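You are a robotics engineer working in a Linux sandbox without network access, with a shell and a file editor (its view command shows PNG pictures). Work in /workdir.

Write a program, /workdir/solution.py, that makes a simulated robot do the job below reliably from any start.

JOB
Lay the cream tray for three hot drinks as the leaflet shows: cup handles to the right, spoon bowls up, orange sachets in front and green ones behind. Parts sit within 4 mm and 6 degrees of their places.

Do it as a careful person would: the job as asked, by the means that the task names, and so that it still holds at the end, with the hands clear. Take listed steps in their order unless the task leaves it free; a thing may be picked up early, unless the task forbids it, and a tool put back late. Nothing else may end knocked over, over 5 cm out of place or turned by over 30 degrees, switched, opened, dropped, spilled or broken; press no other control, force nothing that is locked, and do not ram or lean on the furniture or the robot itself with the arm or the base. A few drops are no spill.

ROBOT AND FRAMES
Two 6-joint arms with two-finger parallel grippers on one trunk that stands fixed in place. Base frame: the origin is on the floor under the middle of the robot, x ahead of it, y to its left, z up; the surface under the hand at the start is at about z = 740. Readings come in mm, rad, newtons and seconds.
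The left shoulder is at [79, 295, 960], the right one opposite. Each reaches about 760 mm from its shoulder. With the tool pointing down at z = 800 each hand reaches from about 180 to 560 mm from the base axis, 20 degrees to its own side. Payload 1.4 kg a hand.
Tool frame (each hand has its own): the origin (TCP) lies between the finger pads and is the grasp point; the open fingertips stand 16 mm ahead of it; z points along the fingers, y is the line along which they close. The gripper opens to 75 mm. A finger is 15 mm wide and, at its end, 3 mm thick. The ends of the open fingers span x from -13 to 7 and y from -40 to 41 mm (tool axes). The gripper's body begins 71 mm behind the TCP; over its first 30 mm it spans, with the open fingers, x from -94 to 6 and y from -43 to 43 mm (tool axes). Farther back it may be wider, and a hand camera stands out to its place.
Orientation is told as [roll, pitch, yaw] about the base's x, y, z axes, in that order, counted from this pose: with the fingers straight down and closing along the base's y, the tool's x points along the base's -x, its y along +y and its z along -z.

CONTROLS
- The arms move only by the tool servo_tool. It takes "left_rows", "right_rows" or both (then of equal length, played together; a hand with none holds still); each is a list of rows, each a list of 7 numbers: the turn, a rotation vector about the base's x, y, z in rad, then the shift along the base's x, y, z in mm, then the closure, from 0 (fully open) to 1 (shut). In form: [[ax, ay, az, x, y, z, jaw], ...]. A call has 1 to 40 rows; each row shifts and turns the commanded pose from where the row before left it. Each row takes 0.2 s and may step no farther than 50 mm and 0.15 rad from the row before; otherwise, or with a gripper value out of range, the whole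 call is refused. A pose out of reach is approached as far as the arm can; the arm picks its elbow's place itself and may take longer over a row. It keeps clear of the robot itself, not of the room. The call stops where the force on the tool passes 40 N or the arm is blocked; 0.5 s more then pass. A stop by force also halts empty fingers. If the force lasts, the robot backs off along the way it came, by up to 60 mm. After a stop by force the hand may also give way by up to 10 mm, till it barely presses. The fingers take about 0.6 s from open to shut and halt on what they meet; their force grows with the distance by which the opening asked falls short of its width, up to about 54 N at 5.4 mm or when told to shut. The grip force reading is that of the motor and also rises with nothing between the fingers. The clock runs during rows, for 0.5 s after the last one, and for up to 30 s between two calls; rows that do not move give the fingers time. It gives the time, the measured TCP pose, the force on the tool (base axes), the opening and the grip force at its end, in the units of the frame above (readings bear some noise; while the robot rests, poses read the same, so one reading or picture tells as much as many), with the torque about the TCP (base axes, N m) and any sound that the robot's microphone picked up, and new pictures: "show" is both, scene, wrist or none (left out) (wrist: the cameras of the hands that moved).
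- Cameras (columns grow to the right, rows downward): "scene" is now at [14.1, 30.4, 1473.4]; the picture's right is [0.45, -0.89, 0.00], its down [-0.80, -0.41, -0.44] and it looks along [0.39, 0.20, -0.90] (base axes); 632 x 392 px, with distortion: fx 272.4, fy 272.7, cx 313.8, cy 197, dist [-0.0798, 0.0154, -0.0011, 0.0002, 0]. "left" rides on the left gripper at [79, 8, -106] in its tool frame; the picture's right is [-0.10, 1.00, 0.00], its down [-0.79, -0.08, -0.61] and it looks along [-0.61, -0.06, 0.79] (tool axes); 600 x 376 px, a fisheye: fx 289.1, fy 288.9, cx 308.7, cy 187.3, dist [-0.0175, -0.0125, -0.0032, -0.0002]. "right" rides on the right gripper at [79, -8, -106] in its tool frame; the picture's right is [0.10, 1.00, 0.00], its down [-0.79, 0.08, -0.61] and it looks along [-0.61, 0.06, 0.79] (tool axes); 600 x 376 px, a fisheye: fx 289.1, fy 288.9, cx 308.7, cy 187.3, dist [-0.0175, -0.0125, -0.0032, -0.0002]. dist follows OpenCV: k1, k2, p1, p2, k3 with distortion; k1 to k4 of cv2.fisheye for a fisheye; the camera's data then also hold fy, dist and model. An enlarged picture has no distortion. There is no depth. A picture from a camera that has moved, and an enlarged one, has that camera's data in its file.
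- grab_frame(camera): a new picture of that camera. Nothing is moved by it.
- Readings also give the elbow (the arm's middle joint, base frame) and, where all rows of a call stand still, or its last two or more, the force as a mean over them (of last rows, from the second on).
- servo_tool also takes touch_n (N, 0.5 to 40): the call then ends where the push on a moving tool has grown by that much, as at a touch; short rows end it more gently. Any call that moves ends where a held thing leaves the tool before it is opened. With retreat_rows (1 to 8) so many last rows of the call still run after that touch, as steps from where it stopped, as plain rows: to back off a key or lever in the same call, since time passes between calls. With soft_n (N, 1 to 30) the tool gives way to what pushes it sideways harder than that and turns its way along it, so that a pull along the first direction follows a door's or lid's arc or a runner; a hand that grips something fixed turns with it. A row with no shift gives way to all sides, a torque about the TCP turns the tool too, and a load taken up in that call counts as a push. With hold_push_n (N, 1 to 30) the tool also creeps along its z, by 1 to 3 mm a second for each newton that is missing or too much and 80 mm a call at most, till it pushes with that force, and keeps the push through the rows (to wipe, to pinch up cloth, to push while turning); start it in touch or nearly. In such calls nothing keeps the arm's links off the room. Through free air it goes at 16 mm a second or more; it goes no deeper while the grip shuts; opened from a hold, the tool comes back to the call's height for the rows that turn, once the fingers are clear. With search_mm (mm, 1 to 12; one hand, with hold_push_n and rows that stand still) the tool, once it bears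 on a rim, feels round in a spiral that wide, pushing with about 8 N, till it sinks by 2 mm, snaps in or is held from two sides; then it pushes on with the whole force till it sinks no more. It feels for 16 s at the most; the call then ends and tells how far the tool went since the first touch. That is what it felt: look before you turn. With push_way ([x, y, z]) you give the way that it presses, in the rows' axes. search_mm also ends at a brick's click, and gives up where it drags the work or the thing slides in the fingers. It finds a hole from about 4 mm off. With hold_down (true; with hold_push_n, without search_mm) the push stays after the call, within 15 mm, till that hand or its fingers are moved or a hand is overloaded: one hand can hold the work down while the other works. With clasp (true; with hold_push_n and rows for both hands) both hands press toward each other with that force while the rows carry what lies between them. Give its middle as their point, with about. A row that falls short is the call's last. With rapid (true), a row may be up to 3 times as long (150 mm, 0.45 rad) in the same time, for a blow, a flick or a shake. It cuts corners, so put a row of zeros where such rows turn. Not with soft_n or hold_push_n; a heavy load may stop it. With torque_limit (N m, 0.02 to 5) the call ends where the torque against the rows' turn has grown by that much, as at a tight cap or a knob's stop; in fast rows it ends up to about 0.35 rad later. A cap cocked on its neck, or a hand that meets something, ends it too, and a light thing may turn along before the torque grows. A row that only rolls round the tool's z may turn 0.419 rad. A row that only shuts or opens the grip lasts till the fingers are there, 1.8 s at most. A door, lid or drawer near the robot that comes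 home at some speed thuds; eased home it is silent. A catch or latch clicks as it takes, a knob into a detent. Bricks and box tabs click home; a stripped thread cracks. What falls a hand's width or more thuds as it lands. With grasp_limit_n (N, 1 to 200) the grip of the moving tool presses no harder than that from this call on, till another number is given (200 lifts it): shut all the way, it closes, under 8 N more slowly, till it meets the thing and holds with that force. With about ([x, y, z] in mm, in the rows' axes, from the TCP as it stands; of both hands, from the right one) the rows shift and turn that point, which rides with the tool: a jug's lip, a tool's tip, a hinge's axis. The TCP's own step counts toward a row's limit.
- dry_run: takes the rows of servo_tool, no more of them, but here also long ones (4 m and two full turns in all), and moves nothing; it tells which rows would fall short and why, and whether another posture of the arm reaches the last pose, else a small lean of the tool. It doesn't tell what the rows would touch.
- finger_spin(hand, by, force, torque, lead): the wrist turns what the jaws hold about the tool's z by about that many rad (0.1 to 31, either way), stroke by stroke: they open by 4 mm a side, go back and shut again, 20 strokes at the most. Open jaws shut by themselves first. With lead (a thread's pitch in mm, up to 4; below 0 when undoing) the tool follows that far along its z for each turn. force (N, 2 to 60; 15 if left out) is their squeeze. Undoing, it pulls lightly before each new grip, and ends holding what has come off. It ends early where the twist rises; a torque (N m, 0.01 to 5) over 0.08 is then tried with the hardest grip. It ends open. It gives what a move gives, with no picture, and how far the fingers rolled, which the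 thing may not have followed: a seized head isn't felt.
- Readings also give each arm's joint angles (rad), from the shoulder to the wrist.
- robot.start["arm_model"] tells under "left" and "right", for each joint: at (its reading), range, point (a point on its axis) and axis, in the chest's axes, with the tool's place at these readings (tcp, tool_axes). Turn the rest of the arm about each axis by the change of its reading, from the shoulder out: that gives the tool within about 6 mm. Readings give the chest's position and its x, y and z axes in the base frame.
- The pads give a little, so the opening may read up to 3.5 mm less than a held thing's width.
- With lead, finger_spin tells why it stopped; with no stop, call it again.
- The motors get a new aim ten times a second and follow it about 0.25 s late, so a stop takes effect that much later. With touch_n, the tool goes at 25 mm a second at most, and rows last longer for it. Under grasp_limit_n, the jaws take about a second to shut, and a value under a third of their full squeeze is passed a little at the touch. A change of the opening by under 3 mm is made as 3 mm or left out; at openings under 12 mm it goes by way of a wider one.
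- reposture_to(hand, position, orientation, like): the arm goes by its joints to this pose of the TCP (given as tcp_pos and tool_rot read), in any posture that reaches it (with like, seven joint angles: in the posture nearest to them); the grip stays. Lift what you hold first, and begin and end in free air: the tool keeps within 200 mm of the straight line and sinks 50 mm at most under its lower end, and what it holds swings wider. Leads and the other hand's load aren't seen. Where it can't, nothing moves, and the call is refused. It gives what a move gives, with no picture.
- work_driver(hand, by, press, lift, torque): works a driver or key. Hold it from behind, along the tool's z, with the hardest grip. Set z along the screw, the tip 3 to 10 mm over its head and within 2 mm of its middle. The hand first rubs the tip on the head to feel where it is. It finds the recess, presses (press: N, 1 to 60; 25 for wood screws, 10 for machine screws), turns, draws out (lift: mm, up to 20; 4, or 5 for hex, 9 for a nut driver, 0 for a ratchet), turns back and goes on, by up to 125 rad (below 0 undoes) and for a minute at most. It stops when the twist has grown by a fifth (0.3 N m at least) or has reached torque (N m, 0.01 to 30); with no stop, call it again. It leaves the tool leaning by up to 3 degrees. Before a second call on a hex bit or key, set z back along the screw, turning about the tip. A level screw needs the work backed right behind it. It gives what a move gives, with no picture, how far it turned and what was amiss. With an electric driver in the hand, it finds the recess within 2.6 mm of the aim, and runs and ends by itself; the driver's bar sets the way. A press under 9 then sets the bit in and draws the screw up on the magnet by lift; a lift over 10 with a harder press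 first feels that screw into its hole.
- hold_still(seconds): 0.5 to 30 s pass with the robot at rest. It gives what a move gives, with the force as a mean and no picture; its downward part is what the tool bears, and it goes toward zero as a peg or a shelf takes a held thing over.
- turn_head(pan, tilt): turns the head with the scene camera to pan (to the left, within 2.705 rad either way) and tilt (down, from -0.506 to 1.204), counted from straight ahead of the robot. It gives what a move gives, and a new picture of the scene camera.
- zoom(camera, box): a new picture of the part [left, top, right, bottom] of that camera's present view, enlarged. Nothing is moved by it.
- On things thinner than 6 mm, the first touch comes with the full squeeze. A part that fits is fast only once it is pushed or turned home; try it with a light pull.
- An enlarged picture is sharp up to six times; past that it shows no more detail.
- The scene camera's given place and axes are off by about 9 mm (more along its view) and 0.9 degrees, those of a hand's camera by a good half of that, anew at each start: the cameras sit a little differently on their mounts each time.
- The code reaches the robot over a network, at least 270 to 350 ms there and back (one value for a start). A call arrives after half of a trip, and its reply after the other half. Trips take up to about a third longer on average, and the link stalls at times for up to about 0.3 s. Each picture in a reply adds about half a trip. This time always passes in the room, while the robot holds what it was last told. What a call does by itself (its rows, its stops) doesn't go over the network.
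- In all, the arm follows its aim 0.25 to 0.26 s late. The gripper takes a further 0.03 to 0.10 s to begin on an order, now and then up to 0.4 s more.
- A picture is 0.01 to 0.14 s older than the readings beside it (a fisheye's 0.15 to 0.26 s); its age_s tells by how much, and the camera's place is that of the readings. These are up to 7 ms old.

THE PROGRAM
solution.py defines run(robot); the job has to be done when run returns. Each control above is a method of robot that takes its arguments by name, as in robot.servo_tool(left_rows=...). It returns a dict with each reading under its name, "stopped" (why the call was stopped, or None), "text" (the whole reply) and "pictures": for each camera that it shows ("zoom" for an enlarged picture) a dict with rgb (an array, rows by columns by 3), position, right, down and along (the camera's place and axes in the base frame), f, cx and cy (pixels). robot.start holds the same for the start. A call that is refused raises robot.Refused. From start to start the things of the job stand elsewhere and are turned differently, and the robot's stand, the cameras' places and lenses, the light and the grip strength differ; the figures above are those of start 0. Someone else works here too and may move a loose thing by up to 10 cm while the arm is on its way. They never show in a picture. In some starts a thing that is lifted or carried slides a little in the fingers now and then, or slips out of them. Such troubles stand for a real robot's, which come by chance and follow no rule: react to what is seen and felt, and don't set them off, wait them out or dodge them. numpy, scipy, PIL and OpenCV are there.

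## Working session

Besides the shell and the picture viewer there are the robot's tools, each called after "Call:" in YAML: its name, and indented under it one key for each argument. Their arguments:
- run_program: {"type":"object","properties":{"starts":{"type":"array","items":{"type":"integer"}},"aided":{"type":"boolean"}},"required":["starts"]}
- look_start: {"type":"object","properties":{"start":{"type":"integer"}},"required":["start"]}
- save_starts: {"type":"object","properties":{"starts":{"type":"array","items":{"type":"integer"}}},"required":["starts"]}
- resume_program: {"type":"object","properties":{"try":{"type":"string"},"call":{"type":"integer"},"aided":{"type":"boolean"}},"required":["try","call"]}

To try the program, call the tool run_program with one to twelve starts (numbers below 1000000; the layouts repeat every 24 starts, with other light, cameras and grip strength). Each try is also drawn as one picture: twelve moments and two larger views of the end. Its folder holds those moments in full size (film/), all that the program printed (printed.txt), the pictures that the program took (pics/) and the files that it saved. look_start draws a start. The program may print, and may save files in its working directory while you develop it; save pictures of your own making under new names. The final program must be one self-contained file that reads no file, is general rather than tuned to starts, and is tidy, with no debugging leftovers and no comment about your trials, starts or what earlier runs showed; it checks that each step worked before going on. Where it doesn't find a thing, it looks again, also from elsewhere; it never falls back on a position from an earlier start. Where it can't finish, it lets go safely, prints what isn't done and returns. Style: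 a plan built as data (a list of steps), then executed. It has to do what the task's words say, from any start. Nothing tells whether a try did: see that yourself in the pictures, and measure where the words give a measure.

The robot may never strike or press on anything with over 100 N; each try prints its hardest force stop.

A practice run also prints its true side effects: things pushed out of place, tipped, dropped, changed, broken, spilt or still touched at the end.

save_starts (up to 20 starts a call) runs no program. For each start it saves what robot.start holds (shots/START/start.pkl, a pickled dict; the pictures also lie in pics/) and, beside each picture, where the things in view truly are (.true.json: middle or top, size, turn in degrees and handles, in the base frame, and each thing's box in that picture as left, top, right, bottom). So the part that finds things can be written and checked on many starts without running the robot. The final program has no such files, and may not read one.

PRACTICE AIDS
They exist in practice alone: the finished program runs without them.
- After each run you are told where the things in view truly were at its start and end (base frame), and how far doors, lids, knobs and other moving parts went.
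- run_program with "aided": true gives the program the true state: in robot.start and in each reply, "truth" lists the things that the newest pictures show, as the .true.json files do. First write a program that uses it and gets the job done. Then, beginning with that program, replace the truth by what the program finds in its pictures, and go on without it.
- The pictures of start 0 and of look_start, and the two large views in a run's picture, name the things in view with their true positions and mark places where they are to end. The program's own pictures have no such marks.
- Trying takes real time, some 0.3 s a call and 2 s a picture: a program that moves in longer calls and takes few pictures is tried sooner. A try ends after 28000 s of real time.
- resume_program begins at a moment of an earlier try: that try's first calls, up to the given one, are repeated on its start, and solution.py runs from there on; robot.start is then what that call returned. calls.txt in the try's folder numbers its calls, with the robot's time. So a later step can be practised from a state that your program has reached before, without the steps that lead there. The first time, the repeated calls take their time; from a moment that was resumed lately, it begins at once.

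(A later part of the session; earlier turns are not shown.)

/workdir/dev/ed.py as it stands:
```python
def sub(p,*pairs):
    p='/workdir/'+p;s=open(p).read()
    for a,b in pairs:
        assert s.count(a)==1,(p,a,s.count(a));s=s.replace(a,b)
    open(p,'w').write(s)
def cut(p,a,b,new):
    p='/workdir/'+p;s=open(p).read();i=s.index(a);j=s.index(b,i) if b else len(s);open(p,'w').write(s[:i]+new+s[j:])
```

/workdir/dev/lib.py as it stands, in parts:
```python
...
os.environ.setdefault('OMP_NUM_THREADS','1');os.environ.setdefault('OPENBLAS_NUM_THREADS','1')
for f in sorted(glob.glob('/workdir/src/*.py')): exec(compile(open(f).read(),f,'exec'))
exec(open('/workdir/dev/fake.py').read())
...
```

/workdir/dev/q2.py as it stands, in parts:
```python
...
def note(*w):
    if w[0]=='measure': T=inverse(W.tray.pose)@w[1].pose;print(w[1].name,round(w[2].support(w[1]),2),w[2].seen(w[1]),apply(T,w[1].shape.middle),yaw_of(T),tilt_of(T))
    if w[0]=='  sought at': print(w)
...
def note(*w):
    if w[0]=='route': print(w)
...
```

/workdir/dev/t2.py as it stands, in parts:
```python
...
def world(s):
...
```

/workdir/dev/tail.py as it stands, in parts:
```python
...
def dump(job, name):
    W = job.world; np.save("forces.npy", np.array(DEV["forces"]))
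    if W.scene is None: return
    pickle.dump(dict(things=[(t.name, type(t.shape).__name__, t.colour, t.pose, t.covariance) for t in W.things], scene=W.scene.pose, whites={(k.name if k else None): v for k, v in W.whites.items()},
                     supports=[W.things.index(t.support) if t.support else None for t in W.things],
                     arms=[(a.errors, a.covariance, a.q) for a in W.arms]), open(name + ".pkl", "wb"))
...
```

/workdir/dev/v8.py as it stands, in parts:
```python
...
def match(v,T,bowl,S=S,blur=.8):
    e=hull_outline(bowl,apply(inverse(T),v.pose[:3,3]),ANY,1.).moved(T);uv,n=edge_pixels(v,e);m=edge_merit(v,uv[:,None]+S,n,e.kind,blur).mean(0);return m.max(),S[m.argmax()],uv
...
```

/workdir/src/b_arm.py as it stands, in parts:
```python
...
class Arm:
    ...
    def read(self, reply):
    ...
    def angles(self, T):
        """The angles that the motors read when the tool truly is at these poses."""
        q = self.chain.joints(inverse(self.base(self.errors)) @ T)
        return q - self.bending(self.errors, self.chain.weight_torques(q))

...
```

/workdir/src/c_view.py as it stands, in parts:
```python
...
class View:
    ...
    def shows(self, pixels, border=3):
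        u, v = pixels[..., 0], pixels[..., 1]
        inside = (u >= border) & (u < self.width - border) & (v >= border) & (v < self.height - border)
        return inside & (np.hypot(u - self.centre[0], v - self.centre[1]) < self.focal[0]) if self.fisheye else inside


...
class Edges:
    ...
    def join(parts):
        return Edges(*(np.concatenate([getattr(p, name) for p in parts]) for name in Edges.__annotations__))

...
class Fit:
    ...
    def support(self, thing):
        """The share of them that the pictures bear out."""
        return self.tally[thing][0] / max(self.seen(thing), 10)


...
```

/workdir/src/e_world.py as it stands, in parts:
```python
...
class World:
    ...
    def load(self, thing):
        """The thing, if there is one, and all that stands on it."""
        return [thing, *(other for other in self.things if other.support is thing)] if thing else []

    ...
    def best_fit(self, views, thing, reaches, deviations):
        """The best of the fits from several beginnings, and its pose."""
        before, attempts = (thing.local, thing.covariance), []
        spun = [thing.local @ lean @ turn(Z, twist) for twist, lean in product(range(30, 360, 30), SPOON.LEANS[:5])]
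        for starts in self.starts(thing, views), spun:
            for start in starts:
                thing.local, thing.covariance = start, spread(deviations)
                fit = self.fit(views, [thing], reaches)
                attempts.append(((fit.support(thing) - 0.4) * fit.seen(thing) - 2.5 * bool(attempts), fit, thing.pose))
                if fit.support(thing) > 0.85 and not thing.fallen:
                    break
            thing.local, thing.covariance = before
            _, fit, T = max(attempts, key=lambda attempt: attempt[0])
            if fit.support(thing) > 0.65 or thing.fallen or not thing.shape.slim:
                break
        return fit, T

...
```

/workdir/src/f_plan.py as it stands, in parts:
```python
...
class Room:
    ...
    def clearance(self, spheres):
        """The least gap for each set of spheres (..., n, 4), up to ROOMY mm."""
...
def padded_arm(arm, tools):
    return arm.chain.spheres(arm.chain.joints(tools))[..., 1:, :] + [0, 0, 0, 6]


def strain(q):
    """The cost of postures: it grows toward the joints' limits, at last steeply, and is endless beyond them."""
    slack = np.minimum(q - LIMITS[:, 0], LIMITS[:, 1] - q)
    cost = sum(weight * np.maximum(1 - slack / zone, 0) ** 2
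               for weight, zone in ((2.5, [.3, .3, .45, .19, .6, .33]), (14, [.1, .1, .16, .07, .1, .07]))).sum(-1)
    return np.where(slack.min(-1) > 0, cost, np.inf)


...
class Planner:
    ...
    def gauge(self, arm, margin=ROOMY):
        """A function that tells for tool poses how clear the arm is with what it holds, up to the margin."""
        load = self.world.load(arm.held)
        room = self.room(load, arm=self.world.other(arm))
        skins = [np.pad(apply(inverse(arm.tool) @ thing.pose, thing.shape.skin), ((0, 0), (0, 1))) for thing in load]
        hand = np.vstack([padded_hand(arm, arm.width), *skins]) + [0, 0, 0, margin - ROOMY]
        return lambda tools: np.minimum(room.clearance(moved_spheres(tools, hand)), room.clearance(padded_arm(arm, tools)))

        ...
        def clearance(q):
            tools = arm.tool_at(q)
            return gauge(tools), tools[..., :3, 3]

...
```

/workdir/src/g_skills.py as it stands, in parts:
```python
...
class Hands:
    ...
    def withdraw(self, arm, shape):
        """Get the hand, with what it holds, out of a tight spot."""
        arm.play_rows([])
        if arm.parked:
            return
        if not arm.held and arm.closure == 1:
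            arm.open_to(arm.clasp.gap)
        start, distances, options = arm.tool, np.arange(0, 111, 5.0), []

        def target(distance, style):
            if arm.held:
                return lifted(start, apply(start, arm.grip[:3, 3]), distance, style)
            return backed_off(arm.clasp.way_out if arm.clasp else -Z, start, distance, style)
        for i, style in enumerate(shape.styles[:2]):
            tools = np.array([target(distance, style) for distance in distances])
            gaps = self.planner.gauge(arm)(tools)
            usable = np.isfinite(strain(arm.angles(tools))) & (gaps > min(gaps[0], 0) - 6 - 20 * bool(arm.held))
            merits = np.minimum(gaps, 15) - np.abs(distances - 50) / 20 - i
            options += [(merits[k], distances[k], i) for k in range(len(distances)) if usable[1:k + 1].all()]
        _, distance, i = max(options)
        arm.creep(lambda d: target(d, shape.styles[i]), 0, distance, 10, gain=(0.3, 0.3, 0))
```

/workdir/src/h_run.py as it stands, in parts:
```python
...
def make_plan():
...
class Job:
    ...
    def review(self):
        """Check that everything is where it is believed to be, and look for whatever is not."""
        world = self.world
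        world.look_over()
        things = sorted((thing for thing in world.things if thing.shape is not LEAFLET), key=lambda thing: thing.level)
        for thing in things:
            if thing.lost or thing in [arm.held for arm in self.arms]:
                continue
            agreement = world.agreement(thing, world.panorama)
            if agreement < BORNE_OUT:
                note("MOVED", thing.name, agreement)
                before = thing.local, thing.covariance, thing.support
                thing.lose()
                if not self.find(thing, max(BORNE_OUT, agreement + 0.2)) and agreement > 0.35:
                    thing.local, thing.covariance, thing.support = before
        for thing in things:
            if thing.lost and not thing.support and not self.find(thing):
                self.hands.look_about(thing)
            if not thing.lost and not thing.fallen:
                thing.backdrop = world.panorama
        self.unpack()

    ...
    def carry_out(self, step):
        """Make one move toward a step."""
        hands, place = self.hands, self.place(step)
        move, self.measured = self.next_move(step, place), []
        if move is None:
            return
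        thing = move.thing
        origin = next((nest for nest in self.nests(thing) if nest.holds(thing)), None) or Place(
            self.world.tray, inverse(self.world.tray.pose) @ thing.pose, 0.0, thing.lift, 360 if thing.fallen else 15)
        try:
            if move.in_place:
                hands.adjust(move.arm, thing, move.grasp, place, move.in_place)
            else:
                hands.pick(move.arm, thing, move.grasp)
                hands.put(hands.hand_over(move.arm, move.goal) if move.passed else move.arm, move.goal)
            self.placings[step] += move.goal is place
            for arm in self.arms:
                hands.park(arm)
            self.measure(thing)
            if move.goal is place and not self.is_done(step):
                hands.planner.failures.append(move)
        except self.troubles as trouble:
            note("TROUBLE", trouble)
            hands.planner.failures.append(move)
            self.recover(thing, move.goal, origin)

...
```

```bash
cd /workdir; cat > dev/e.py <<'E'
exec(open('ed.py').read())
sub('src/e_world.py',("fit.support(thing) > 0.65 or thing.fallen","fit.support(thing) > 0.7 or thing.fallen"))
sub('src/h_run.py',('''            if thing.lost or thing in [arm.held for arm in self.arms]:
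                continue
''','''            behind_mesh = thing.shape.slim and thing.support and isinstance(thing.support.shape, Holder)
            if thing.lost or behind_mesh or thing in [arm.held for arm in self.arms]:
                continue
'''))
sub('src/g_skills.py',('''            gaps = self.planner.gauge(arm)(tools)
            usable = np.isfinite(strain(arm.angles(tools))) & (gaps > min(gaps[0], 0) - 6 - 20 * bool(arm.held))
''','''            gaps, link_gaps = self.planner.gauge(arm)(tools), room.clearance(padded_arm(arm, tools))
            usable = np.isfinite(strain(arm.angles(tools))) & (link_gaps > min(link_gaps[0] - 1, 10))
            usable &= gaps > min(gaps[0], 0) - 6 - 20 * bool(arm.held)
'''),('''        start, distances, options = arm.tool, np.arange(0, 111, 5.0), []
''','''        start, distances, options = arm.tool, np.arange(0, 111, 5.0), []
        room = self.planner.room(self.world.load(arm.held))
'''))
E
cd dev; python3 e.py; cd ..; sed -n 75,195p src/e_world.py; python3 dev/ss.py '042_start205' 1 | head -60
```

```text
        return self.frame @ self.local

    @pose.setter
    def pose(self, T):
        self.local = inverse(self.frame) @ T

    @property
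    def level(self):
        return self.support.level + 1 if self.support else 0

    @property
    def solids(self):
        return [solid.moved(self.pose) for solid in self.shape.solids]

    @property
    def middle(self):
        return apply(self.pose, self.shape.middle)

    def put(self, T, deviations, support=None):
        self.support, self.covariance = support, spread(deviations)
        self.pose = T

    def lose(self):
        self.last = self.pose
        self.put(NOWHERE, FOUND)

    def seen(self, T, covariance, doubt=STEADY):
        """Take in a fitted pose; a round thing keeps its turn."""
        if not self.shape.period:
            T = T @ turn(Z, yaw_of(self.pose) - yaw_of(T))
        self.pose, self.covariance = T, covariance + spread(self.shape.drift) + spread(doubt)
        if not self.shape.flat and tilt_of(T) < 3.0:
            self.pose = upright(*self.middle - self.shape.middle, yaw_of(T))
            keep = np.array([1, 1, 1, 0.3, 0.3, 1])
            self.covariance = self.covariance * np.outer(keep, keep)


class World:
    """The things on the table, placed in the frame of the head camera, and the ways to look at them."""

    def __init__(self, robot, arms):
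        self.robot, self.arms, self.things = robot, arms, []
        self.scene = self.tray = None
        self.panorama = []      # the head's latest pictures of the whole table
        self.plate = block(0, 0, PLATE_FRONT + 3, 440, 800, PLATE_TOP + 3)
        self.whites = {}

    def other(self, arm):
        return self.arms[arm is self.arms[0]]

    def load(self, thing):
        """The thing, if there is one, and all that stands on it."""
        return [thing, *(other for other in self.things if other.support is thing)] if thing else []

    def solids(self, but=()):
        return [self.plate] + [solid for thing in self.things if thing not in but for solid in thing.solids]

    def hidden(self, view, points, thing=None):
        """Which of the points lie behind another thing or behind the robot."""
        eye = view.pose[:3, 3]
        hidden = np.zeros(len(points), bool)
        for solid in self.solids(but=[thing]):
            hidden |= solid.hides(points, eye, 0.3)
        for arm in self.arms:
            own = arm is view.arm
            hidden |= shaded(points, eye, arm.spheres(view.pose @ inverse(arm.mount) if own else None) + [0, 0, 0, 2 - own])
        return hidden

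    def outline(self, view, thing):
        edges = thing.shape.edges(apply(inverse(thing.pose), view.pose[:3, 3]), thing.colour)
        edges = edges[view.shows(view.pixels(apply(thing.pose, edges.at)))]
        return edges[~self.hidden(view, apply(thing.pose, edges.at), thing)]

    def fit(self, views, things, reaches, landmarks=(), camera=spread(STEADY), start=None):
        """Fit the first view's camera, with this covariance, and the things to the pictures; landmarks stay put.

        A thing in the hand that took the first view moves with the camera, and within the fingers.
        """
        eye, origin, arm = views[0], views[0].pose, views[0].arm
        poses, frames = [thing.pose for thing in things], [inverse(thing.frame) for thing in things]

        def assume(x):
            eye.pose = nudged(origin, x[:6])
            for thing, T, frame, delta in zip(things, poses, frames, x[6:].reshape(-1, 6)):
                if arm and thing is arm.held:
                    thing.local = eye.pose @ inverse(arm.mount) @ nudged(np.eye(4), delta) @ arm.first_grip
                else:
                    thing.local = frame @ nudged(T, delta)
        prior = block_diag(camera, *[thing.covariance for thing in things])
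        start = None if start is None else np.pad(start, (0, len(prior) - len(start)))
        return fit_edges(list(product(views, [*things, *landmarks])), self.outline, assume, prior, reaches, start)

    def balance(self, view):
        """Learn from the tray's cream floor how white looks to this camera."""
        points = apply(self.tray.pose, [(x, y, TRAY.FLOOR) for x in range(-105, 20, 15) for y in range(-180, 181, 15)])
        points = points[view.shows(view.pixels(points)) & ~self.hidden(view, points, self.tray)]
        if len(points) > 20:
            white = np.median(view.sample(view.pixels(points)), axis=0) / CREAM
            overexposed = white[0] > 250
            self.whites[view.arm] = np.full(3, white.max()) if overexposed else white

    def colours(self, view, pixels):
        return view.sample(pixels) / self.whites.get(view.arm, 200.0)

    def colour_seen(self, view, thing):
        """How much of what lies just within the thing's outline has its colour."""
        edges = self.outline(view, thing)
        edges = edges[edges.kind == thing.colour].moved(thing.pose)
        if thing.colour == ANY or len(edges) < 5:
            return 1.0
        uv, normal = edge_pixels(view, edges)
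        scale = view.focal[0] / norm(thing.middle - view.pose[:3, 3])
        return colour_share(self.colours(view, uv - normal * max(1.8 * scale, 1.5)), thing.colour)

    def zoom(self, point, radius, view=None):
        """An enlarged picture round a point: of the head's camera, or of the one that has just taken this view."""
        view = view or self.scene
        half = min(radius / norm(point - view.pose[:3, 3]) * view.focal[0], view.height / 2)
        middle = np.clip(view.pixels(point), half, np.array([view.width, view.height]) - half)
        box = [float(v) for v in (*middle - half, *middle + half)]
        reply = self.robot.zoom(camera=view.arm.name if view.arm else "scene", box=box)
start205 
  hl2.0 H-0/+nan 
  sr29.2SH B:+30 H+0/+nan b[1.4/nan y+30/+nan t1/nan] 
  sl4.2 B:-1 H+0/+nan b[3.8/nan y+1/+nan t2/nan] 
  sr14.9H R:+0 H-1/+nan b[4.7/nan y+0/+nan t2/nan] r[2.5/nan y+1/+nan t2/nan] 
  sl17.4 B:-3 H-0/+nan b[5.1/nan y-3/+nan t4/nan] r[0.9/nan y-2/+nan t2/nan] 
  sr27.1H L:-2 H-0/+nan b[5.3/nan y-2/+nan t4/nan] r[1.1/nan y-2/+nan t2/nan] l[3.7/nan y-1/+nan t2/nan] 
  sl31.6 B:-2 H-1/+nan b[5.0/nan y-2/+nan t4/nan] r[4.1/nan y-3/+nan t2/nan] l[3.6/nan y-7/+nan t3/nan] 
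  sl7.1 L:-1 H-1/+nan b[5.0/nan y-2/+nan t4/nan] r[3.9/nan y-3/+nan t2/nan] l[0.8/nan y-1/+nan t0/nan] 
  hl8.0 H-1/+nan b[4.9/nan y-2/+nan t4/nan] r[3.8/nan y-3/+nan t2/nan] l[1.5/nan y-1/+nan t1/nan] 
  sl16.0 B:-2 H-1/+nan b[2.5/nan y-2/+nan t0/nan] r[3.4/nan y-3/+nan t2/nan] l[1.0/nan y-2/+nan t1/nan] 
  sl6.0 R:-0 H-0/+nan b[1.6/nan y-2/+nan t1/nan] r[2.9/nan y+0/+nan t1/nan] l[1.2/nan y-2/+nan t0/nan] 
  sl1.2 R:-1 H-1/+nan b[1.6/nan y-2/+nan t1/nan] r[1.7/nan y-1/+nan t1/nan] l[1.4/nan y-2/+nan t0/nan] <Trouble('the white lid is not where it should be') call 1463 c> H-1/+nan b[1.5/nan y-2/+nan t1/nan] r[2.0/nan y-0/+nan t0/nan] l[1.1/nan y-2/+nan t0/nan]
B 12 [nan nan nan nan] [nan nan nan nan]
R 10 [nan nan nan nan] [nan nan nan nan]
L 8 [nan nan nan nan] [nan nan nan nan]/workdir/dev/ss.py:26: RuntimeWarning: Mean of empty slice
  for k in range(3): e=E[E[:,0]==k][:,1:];print('BRL'[k],len(e),np.nanmean(e,0).round(1),np.nanstd(e,0).round(1))
numpy/lib/_nanfunctions_impl.py:2015: RuntimeWarning: Degrees of freedom <= 0 for slice.
  var = nanvar(a, axis=axis, dtype=dtype, out=out, ddof=ddof,
```

```bash
cd /workdir; cat > dev/tidy.py <<'E'
import glob,re,ast,sys,collections
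src=''.join(open(f).read() for f in sorted(glob.glob('/workdir/src/*.py')))
src=re.sub(r'\ndef note\(\*words\):\n    pass\n\ndef record\(\*things\):\n    pass\n','',src)
lines=[l for l in src.split('\n') if not re.match(r'\s*(note|record)\(',l)]
src='\n'.join(lines)
# "as trouble" that nothing reads
out=src.split('\n')
for n in ast.walk(ast.parse(src)):
    if isinstance(n,ast.ExceptHandler) and n.name and not any(isinstance(m,ast.Name) and m.id==n.name for m in ast.walk(n)):
        out[n.lineno-1]=out[n.lineno-1].replace(' as '+n.name,'')
src='\n'.join(out).lstrip('\n')
src=re.sub(r'\n+(# -{20,})',r'\n\n\n\1',src)
src=re.sub(r'\n{4,}','\n\n\n',src).rstrip()+'\n'
src=open('/workdir/dev/head.txt').read()+src
open(sys.argv[1],'w').write(src)
T=ast.parse(src);defs=collections.Counter();uses=collections.Counter()
for n in ast.walk(T):
    if isinstance(n,(ast.FunctionDef,ast.ClassDef)): defs[n.name]+=1
    elif isinstance(n,ast.Name): (defs if isinstance(n.ctx,ast.Store) else uses)[n.id]+=1
    elif isinstance(n,ast.Attribute): (defs if isinstance(n.ctx,ast.Store) else uses)[n.attr]+=1
    elif isinstance(n,ast.alias): defs[n.asname or n.name]+=1
print('unused',[k for k in defs if not uses[k]])
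for f in ast.walk(T):
    if isinstance(f,ast.FunctionDef):
        st={n.id for n in ast.walk(f) if isinstance(n,ast.Name) and isinstance(n.ctx,ast.Store)}|{a.arg for a in f.args.args}
        ld={n.id for n in ast.walk(f) if isinstance(n,ast.Name) and isinstance(n.ctx,ast.Load)}
        if st-ld-{'_','self','eye','colour'}: print('  local',f.name,st-ld-{'_','self'})
print(len(src.split('\n')),'lines; long:',sum(len(l)>120 for l in src.split('\n')))
E
cat > dev/head.txt <<'E'
"""Lay the cream tray for three hot drinks as the leaflet shows.

make_plan() lists the steps in the leaflet's order: sachets, holder, spoons, jars, lids, saucers and cups. Job works
through them, always at the first one that the pictures do not show to be done. Every thing has a model of its outline,
which is fitted to the edges in the pictures of the head and of the hands; the same fits tell where the soft arms truly
are. After each move the thing is measured where it stands, and one that has been moved or has slipped is sought anew.
"""
E
python3 dev/tidy.py /tmp/final.py; awk 'length>120{print FILENAME":"FNR": "$0}' src/*.py | grep -v "note(" 
```

```text
unused ['run', '__len__', '__getitem__', '__lt__', '_']
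  local watch {'height'}
2718 lines; long: 52
src/b_arm.py:20: FINGER_PROFILE = ((14, -6, 3), (9, -10, 4), (3, -15, 5.2), (-4, -21, 6.2), (-12, -29, 7.6), (-21, -37, 11), (-31, -46, 15),
src/c_view.py:72:             self.gradients[kind, blur] = np.take_along_axis(g / (0.05 + length), strongest, 2)[:, :, 0].astype(np.float32)
src/d_shapes.py:94:         parts.append(Edges.of(at, along, unit(first + second), kind)[facing(eye, at, first) * facing(eye, at, second) < 0])
src/d_shapes.py:135:         parts.append(Edges.of(at + np.outer(away, Z) * (top - bottom), along, way * radial, kind, np.where(away, 1, .5)))
src/d_shapes.py:194:     return [shift(z=height) @ turn(Y, -90) @ turn(Z, way) @ tip_at((0, 0, 6 * abs(np.sin(tilt * DEG)) - reach), pinch(0, tilt * s))
src/d_shapes.py:316:             parts.append(band_outline(inner, outer, self.FLOOR, self.FLOOR + height, eye - [x, y, 0], DARK).moved(shift(x, y)))
src/d_shapes.py:392:         parts = [segment((0, -28, 82.5), (0, 28, 82.5), Z, colour, 1, 14), segment((0, -28, 0), (0, 28, 0), -Z, ANY, 0.5, 10)]
src/d_shapes.py:418:     LEANS = [turn(axis, 3.5) for axis in (0 * X, X, -X, Y, -Y)] + [shift(-lean / 4) @ turn(Y, lean) for lean in (6, -6, 10, -10)]
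src/d_shapes.py:461:         outer, inner = turned_outline([(36, 68), (36, 72)], eye, DARK), band_outline(32.8, 36, 68, 72, eye, ANY, 48)[48:]
src/d_shapes.py:462:         return Edges.join([near_side(ring(35.2, 1, 1, colour), eye), turned_outline([(35.3, 1), (35.3, 10)], eye, colour, 0),
src/d_shapes.py:519:     grasps = all_round([shift(54.6, 0, 19.4) @ turn(Y, 55) @ turn(Z, way) @ tip_at((-2.5 + 0.17 * lean, 0, -14 + 0.08 * lean), pinch(0, lean))
src/d_shapes.py:530:     HANDLE = np.array([(36, 0, 44), (42, 0, 45.2), (48, 0, 45), (52.5, 0, 42.7), (55, 0, 39), (55.3, 0, 34.5), (54, 0, 30),
src/d_shapes.py:533:     grasps = [grasp for grasp in all_round(rim_grasps(32.6, 36.1, HEIGHT, 17, 5, range(-10, 51, 10))) if grasp[0, 3] < 18]
src/d_shapes.py:561:             parts += [edge((6, 2.96, 13), (6, 7.5, -12.4), s * Y, 14), edge((6, 7.5, -12.4), (6, 23.4, -50.6), s * Y, 20),
src/e_world.py:140:             hidden |= shaded(points, eye, arm.spheres(view.pose @ inverse(arm.mount) if own else None) + [0, 0, 0, 2 - own])
src/e_world.py:213:         """A function that tells at points whether the head's pictures have changed since the thing was seen standing."""
src/e_world.py:220:         return lambda points: np.min([np.where(view.shows(view.pixels(points)), view.sample(view.pixels(points), image), 1)
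src/e_world.py:244:                 peaks = np.flatnonzero((maximum_filter(merit.reshape(len(axis), -1), 5).ravel() == merit) & (merit > 0.05))
src/e_world.py:300:         found = sorted((s for view in views for s in self.sightings(view, thing, area, rests, novelty)), key=lambda s: -s[0])
src/e_world.py:316:         for view, T, novelty in ((*c, novelty) for rests, novelty in tiers for c in self.candidates(thing, views, area, rests, novelty)):
src/e_world.py:328:             thing.seen(best[1], best[2], SEEN_FROM_AFAR if thing.shape.tips else np.multiply(SEEN_FROM_AFAR, [1, 1, 1, .1, .1, .3]))
src/e_world.py:385:             fit, T = self.best_fit(views, each, WIDE if hand_views else WIDE[1:], FOUND if each.fallen else each.shape.settling)
src/e_world.py:405:             area, rivals = thing.middle[:2] + [[-48], [48]], [pose(far * sight) @ believed for far in (0, -9, 9, 18, -18, 28)]
src/e_world.py:406:             rivals += [T for view, rests in product(views[1:], shape.falls) for _, T in self.candidates(thing, [view], area, rests)]
src/e_world.py:490:             fits.append(fit_edges([(view, fingers)], lambda *_: edges, assume, arm.covariance[MOUNT, MOUNT], WIDE, start))
src/e_world.py:522:             supports = {thing: fit.support(thing) for thing in (*things, tray) if fit.seen(thing) >= (200 if thing is tray else 10)}
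src/e_world.py:540:                     arm.first_grip = nudged(np.eye(4), fit.x[part] * (SLIDING if thing.shape.flat else 1)) @ arm.first_grip
src/e_world.py:550:             view, edges = max(((view, self.outline(view, thing)) for view in views[:None if i else 1]), key=lambda v: len(v[1]))
src/e_world.py:555:             seen, expected = view.rays([middle + best_shift(view, edges, 22 if i else 40)[0], middle]) @ view.pose[:3, :3].T
src/e_world.py:564:                 start[6 * i + 3:6 * i + 6] = np.clip(np.cross(Z, move) / max(centre[2] - thing.pose[2, 3], 40) / DEG, -8, 8)
src/e_world.py:568:                 thing.covariance = thing.covariance + spread((6, 6, 4, 3, 3, 4) if thing.shape.tips else (6, 6, 0, 0, 0, 2))
src/f_plan.py:21:         return self.support.pose @ self.pose @ np.array([turn(Z, yaw) for yaw in np.arange(0, 360, self.period or 15.0)])
src/f_plan.py:139:     hands = moved_spheres(np.array([shape.grasps, shape.grasps @ pose(30 * clasp.way_in)]), padded_hand(taker, clasp.gap))
src/f_plan.py:159:         _, first, index = np.unique(np.round(tools.reshape(-1, 16) + 0.0013, 2), axis=0, return_index=True, return_inverse=True)
src/f_plan.py:203:         miss, closing = difference(seat @ pose(shape.middle), thing.pose @ pose(shape.middle)), (seat @ grasps)[:, :3, 1]
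src/f_plan.py:204:         left = np.linalg.norm([*np.cross(closing, miss[:3]).T, closing @ miss[3:] / 1.5, grasps[:, 1, 1] * miss[5]], axis=0)
src/f_plan.py:214:         first = np.array([self.taking(arm, thing, grasps).min((0, 1)) + self.reluctance(arm, thing, grasps) for arm in arms])
src/f_plan.py:237:                     best = min(best, Move(first[i, k] + cost + 4, thing, giver, grasps[k], goals[onward[:, j].argmin()], True))
src/f_plan.py:260:                     if min(room.clearance(np.vstack(links + hands) + [0, 0, 0, 10]), Room([], hands[1]).clearance(links[0]),
src/f_plan.py:272:         return lambda tools: np.minimum(room.clearance(moved_spheres(tools, hand)), room.clearance(padded_arm(arm, tools)))
src/f_plan.py:329:         poses += [shift(*move) @ tool for move in ((-80, 0, 10), (-140, 0, 10), (-60, 90, 10), (-60, -90, 10)) if arm.held]
src/f_plan.py:331:                 for shoulder, elbow, wrist, yaw in ((.25, 1.55, 1.34, 1.57), (.45, 1.25, 1.3, 1.57), (.1, 1.6, .9, q[4]))]
src/g_skills.py:5: VIEWPOINTS = (((0, 0), 0, 0), ((0, 0), 10, -60), ((0, -40), 0, 60), ((0, 60), 25, 30), ((20, -60), 25, -20), ((0, 0), 35, 60))
src/g_skills.py:108:             return backed_off(arm.clasp.way_in, tool if rotation is None else pose(tool[:3, 3], rotation), distance, style)
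src/g_skills.py:223:         self.check_round(watch(place.lift, [place.support] * (place.support is not self.world.tray)), [thing, place.support])
src/h_run.py:32:             yield Step("spoon", "holder", tube @ shift(z=HOLDER.FLOOR), HOLDER.TUBE_TOP - HOLDER.FLOOR, HOLDER.wall, 360)
src/h_run.py:37:             *(Step(colour + " lid", colour + " jar", shift(z=JAR.HEIGHT - LID.SEAT), LID.SEAT) for colour in TRAY.JAR_RINGS),
src/h_run.py:39:             *(Step(colour + " cup", colour + " saucer", upright(0, 0, SAUCER.WELL, -90), 2.7, 40, 360) for colour in drinks[::-1])]
src/h_run.py:114:         places = [place for place in self.nests(thing) if norm(place.poses()[0][:2, 3] - spot) < (20 if thing.shape.slim else 80)]
src/h_run.py:162:                    for below in self.plan[:self.plan.index(step)] if below.name == step.support and below.aim is not ROUGH]
src/h_run.py:213:                 stations = [replace(place, period=30)] + [nest for nest in stations if thing.fallen and nest.support.shape is STAND]
src/h_run.py:269:         """Get the hands clear. If one still holds the thing, look about, and put it at its goal or else anywhere safe."""
```

```bash
cd /workdir; cat > dev/wrap.py <<'E'
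import glob,ast,tokenize,io,re
def wrap(src):
    while True:
        lines=src.split('\n');toks=list(tokenize.generate_tokens(io.StringIO(src).readline));stack=[];cands={}
        for a,t in zip(toks,toks[1:]):
            if a.type==tokenize.OP and a.string in '([{' and a.string: stack.append(a.end[1])
            elif a.type==tokenize.OP and a.string in ')]}' and a.string: stack.pop()
            r=t.start[0]
            if stack and a.end[0]==r and len(lines[r-1])>120 and 'note(' not in lines[r-1]:
                w={'for':0,'if':0.3,'else':1.2,'and':1,'or':1,'+':1.5,'@':2.2,'*':2.4}.get(t.string) if a.string not in '([{,' else (0.6 if a.string==',' else None)
                if w is not None and t.string not in ')]}':
                    head,tail=lines[r-1][:t.start[1]].rstrip(),' '*stack[-1]+lines[r-1][t.start[1]:]
                    if len(head)<=120 and len(tail)<=120 and len(tail.strip())>8:
                        cands.setdefault(r,[]).append((len(stack)*1.5+w+abs(len(head)-len(tail))/60,head,tail))
        if not cands: return src
        r=min(cands);_,h,t=min(cands[r]);print(h);print(t);lines[r-1:r]=[h,t];src='\n'.join(lines)
for f in sorted(glob.glob('/workdir/src/*.py')):
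    s=open(f).read();w=wrap(s);assert ast.dump(ast.parse(s))==ast.dump(ast.parse(w));open(f,'w').write(w)
E
cp -r src src_bak_1010; python3 dev/wrap.py; echo; awk 'length>120{print FILENAME":"FNR": "$0}' src/*.py | grep -v "note("
```

```text
FINGER_PROFILE = ((14, -6, 3), (9, -10, 4), (3, -15, 5.2), (-4, -21, 6.2),
                  (-12, -29, 7.6), (-21, -37, 11), (-31, -46, 15),
            self.gradients[kind, blur] = np.take_along_axis(g / (0.05 + length), strongest,
                                                            2)[:, :, 0].astype(np.float32)
        parts.append(Edges.of(at, along, unit(first + second),
                              kind)[facing(eye, at, first) * facing(eye, at, second) < 0])
        parts.append(Edges.of(at + np.outer(away, Z) * (top - bottom), along,
                              way * radial, kind, np.where(away, 1, .5)))
    return [shift(z=height) @ turn(Y, -90) @ turn(Z, way) @ tip_at((0, 0, 6 * abs(np.sin(tilt * DEG)) - reach),
                                                                   pinch(0, tilt * s))
            parts.append(band_outline(inner, outer, self.FLOOR, self.FLOOR + height,
                                      eye - [x, y, 0], DARK).moved(shift(x, y)))
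        parts = [segment((0, -28, 82.5), (0, 28, 82.5), Z, colour, 1, 14),
                 segment((0, -28, 0), (0, 28, 0), -Z, ANY, 0.5, 10)]
    LEANS = [turn(axis, 3.5) for axis in (0 * X, X, -X, Y, -Y)] + [shift(-lean / 4) @ turn(Y, lean)
                                                                   for lean in (6, -6, 10, -10)]
        outer, inner = turned_outline([(36, 68), (36, 72)], eye, DARK), band_outline(32.8, 36, 68, 72,
                                                                                     eye, ANY, 48)[48:]
        return Edges.join([near_side(ring(35.2, 1, 1, colour), eye),
                           turned_outline([(35.3, 1), (35.3, 10)], eye, colour, 0),
    grasps = all_round([shift(54.6, 0, 19.4) @ turn(Y, 55) @ turn(Z, way)
                        @ tip_at((-2.5 + 0.17 * lean, 0, -14 + 0.08 * lean), pinch(0, lean))
    HANDLE = np.array([(36, 0, 44), (42, 0, 45.2), (48, 0, 45), (52.5, 0, 42.7),
                       (55, 0, 39), (55.3, 0, 34.5), (54, 0, 30),
    grasps = [grasp for grasp in all_round(rim_grasps(32.6, 36.1, HEIGHT, 17, 5, range(-10, 51, 10)))
              if grasp[0, 3] < 18]
            parts += [edge((6, 2.96, 13), (6, 7.5, -12.4), s * Y, 14),
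                      edge((6, 7.5, -12.4), (6, 23.4, -50.6), s * Y, 20),
            hidden |= shaded(points, eye,
                             arm.spheres(view.pose @ inverse(arm.mount) if own else None) + [0, 0, 0, 2 - own])
        return lambda points: np.min([np.where(view.shows(view.pixels(points)),
                                               view.sample(view.pixels(points), image), 1)
                peaks = np.flatnonzero((maximum_filter(merit.reshape(len(axis), -1),
                                                       5).ravel() == merit) & (merit > 0.05))
        found = sorted((s for view in views for s in self.sightings(view, thing, area, rests, novelty)),
                       key=lambda s: -s[0])
        for view, T, novelty in ((*c, novelty) for rests, novelty in tiers
                                 for c in self.candidates(thing, views, area, rests, novelty)):
            thing.seen(best[1], best[2], SEEN_FROM_AFAR
                       if thing.shape.tips else np.multiply(SEEN_FROM_AFAR, [1, 1, 1, .1, .1, .3]))
            fit, T = self.best_fit(views, each, WIDE if hand_views else WIDE[1:], FOUND
                                   if each.fallen else each.shape.settling)
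            area, rivals = thing.middle[:2] + [[-48], [48]], [pose(far * sight) @ believed
                                                              for far in (0, -9, 9, 18, -18, 28)]
            rivals += [T for view, rests in product(views[1:], shape.falls)
                       for _, T in self.candidates(thing, [view], area, rests)]
            fits.append(fit_edges([(view, fingers)], lambda *_: edges, assume,
                                  arm.covariance[MOUNT, MOUNT], WIDE, start))
            supports = {thing: fit.support(thing) for thing in (*things, tray)
                        if fit.seen(thing) >= (200 if thing is tray else 10)}
                    arm.first_grip = nudged(np.eye(4),
                                            fit.x[part] * (SLIDING if thing.shape.flat else 1)) @ arm.first_grip
            view, edges = max(((view, self.outline(view, thing)) for view in views[:None if i else 1]),
                              key=lambda v: len(v[1]))
            seen, expected = view.rays([middle + best_shift(view, edges, 22 if i else 40)[0],
                                        middle]) @ view.pose[:3, :3].T
                start[6 * i + 3:6 * i + 6] = np.clip(np.cross(Z, move) / max(centre[2] - thing.pose[2, 3],
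                                                                             40) / DEG, -8, 8)
                thing.covariance = thing.covariance + spread((6, 6, 4, 3, 3, 4)
                                                             if thing.shape.tips else (6, 6, 0, 0, 0, 2))
        return self.support.pose @ self.pose @ np.array([turn(Z, yaw)
                                                         for yaw in np.arange(0, 360, self.period or 15.0)])
    hands = moved_spheres(np.array([shape.grasps, shape.grasps @ pose(30 * clasp.way_in)]),
                          padded_hand(taker, clasp.gap))
        _, first, index = np.unique(np.round(tools.reshape(-1, 16) + 0.0013, 2),
                                    axis=0, return_index=True, return_inverse=True)
        miss, closing = difference(seat @ pose(shape.middle),
                                   thing.pose @ pose(shape.middle)), (seat @ grasps)[:, :3, 1]
        left = np.linalg.norm([*np.cross(closing, miss[:3]).T, closing @ miss[3:] / 1.5,
                               grasps[:, 1, 1] * miss[5]], axis=0)
        first = np.array([self.taking(arm, thing, grasps).min((0, 1)) + self.reluctance(arm, thing, grasps)
                          for arm in arms])
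                    best = min(best, Move(first[i, k] + cost + 4, thing, giver,
                                          grasps[k], goals[onward[:, j].argmin()], True))
                    if min(room.clearance(np.vstack(links + hands) + [0, 0, 0, 10]),
                           Room([], hands[1]).clearance(links[0]),
        return lambda tools: np.minimum(room.clearance(moved_spheres(tools, hand)),
                                        room.clearance(padded_arm(arm, tools)))
        poses += [shift(*move) @ tool
                  for move in ((-80, 0, 10), (-140, 0, 10), (-60, 90, 10), (-60, -90, 10)) if arm.held]
                for shoulder, elbow, wrist,
                yaw in ((.25, 1.55, 1.34, 1.57), (.45, 1.25, 1.3, 1.57), (.1, 1.6, .9, q[4]))]
VIEWPOINTS = (((0, 0), 0, 0), ((0, 0), 10, -60), ((0, -40), 0, 60),
              ((0, 60), 25, 30), ((20, -60), 25, -20), ((0, 0), 35, 60))
            return backed_off(arm.clasp.way_in, tool
                              if rotation is None else pose(tool[:3, 3], rotation), distance, style)
        self.check_round(watch(place.lift, [place.support] * (place.support is not self.world.tray)),
                         [thing, place.support])
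            yield Step("spoon", "holder", tube @ shift(z=HOLDER.FLOOR),
                       HOLDER.TUBE_TOP - HOLDER.FLOOR, HOLDER.wall, 360)
            *(Step(colour + " lid", colour + " jar", shift(z=JAR.HEIGHT - LID.SEAT), LID.SEAT)
              for colour in TRAY.JAR_RINGS),
            *(Step(colour + " cup", colour + " saucer", upright(0, 0, SAUCER.WELL, -90), 2.7, 40, 360)
              for colour in drinks[::-1])]
        places = [place for place in self.nests(thing)
                  if norm(place.poses()[0][:2, 3] - spot) < (20 if thing.shape.slim else 80)]
                   for below in self.plan[:self.plan.index(step)]
                   if below.name == step.support and below.aim is not ROUGH]
                stations = [replace(place, period=30)] + [nest for nest in stations
                                                          if thing.fallen and nest.support.shape is STAND]

src/e_world.py:214:         """A function that tells at points whether the head's pictures have changed since the thing was seen standing."""
src/h_run.py:275:         """Get the hands clear. If one still holds the thing, look about, and put it at its goal or else anywhere safe."""
```

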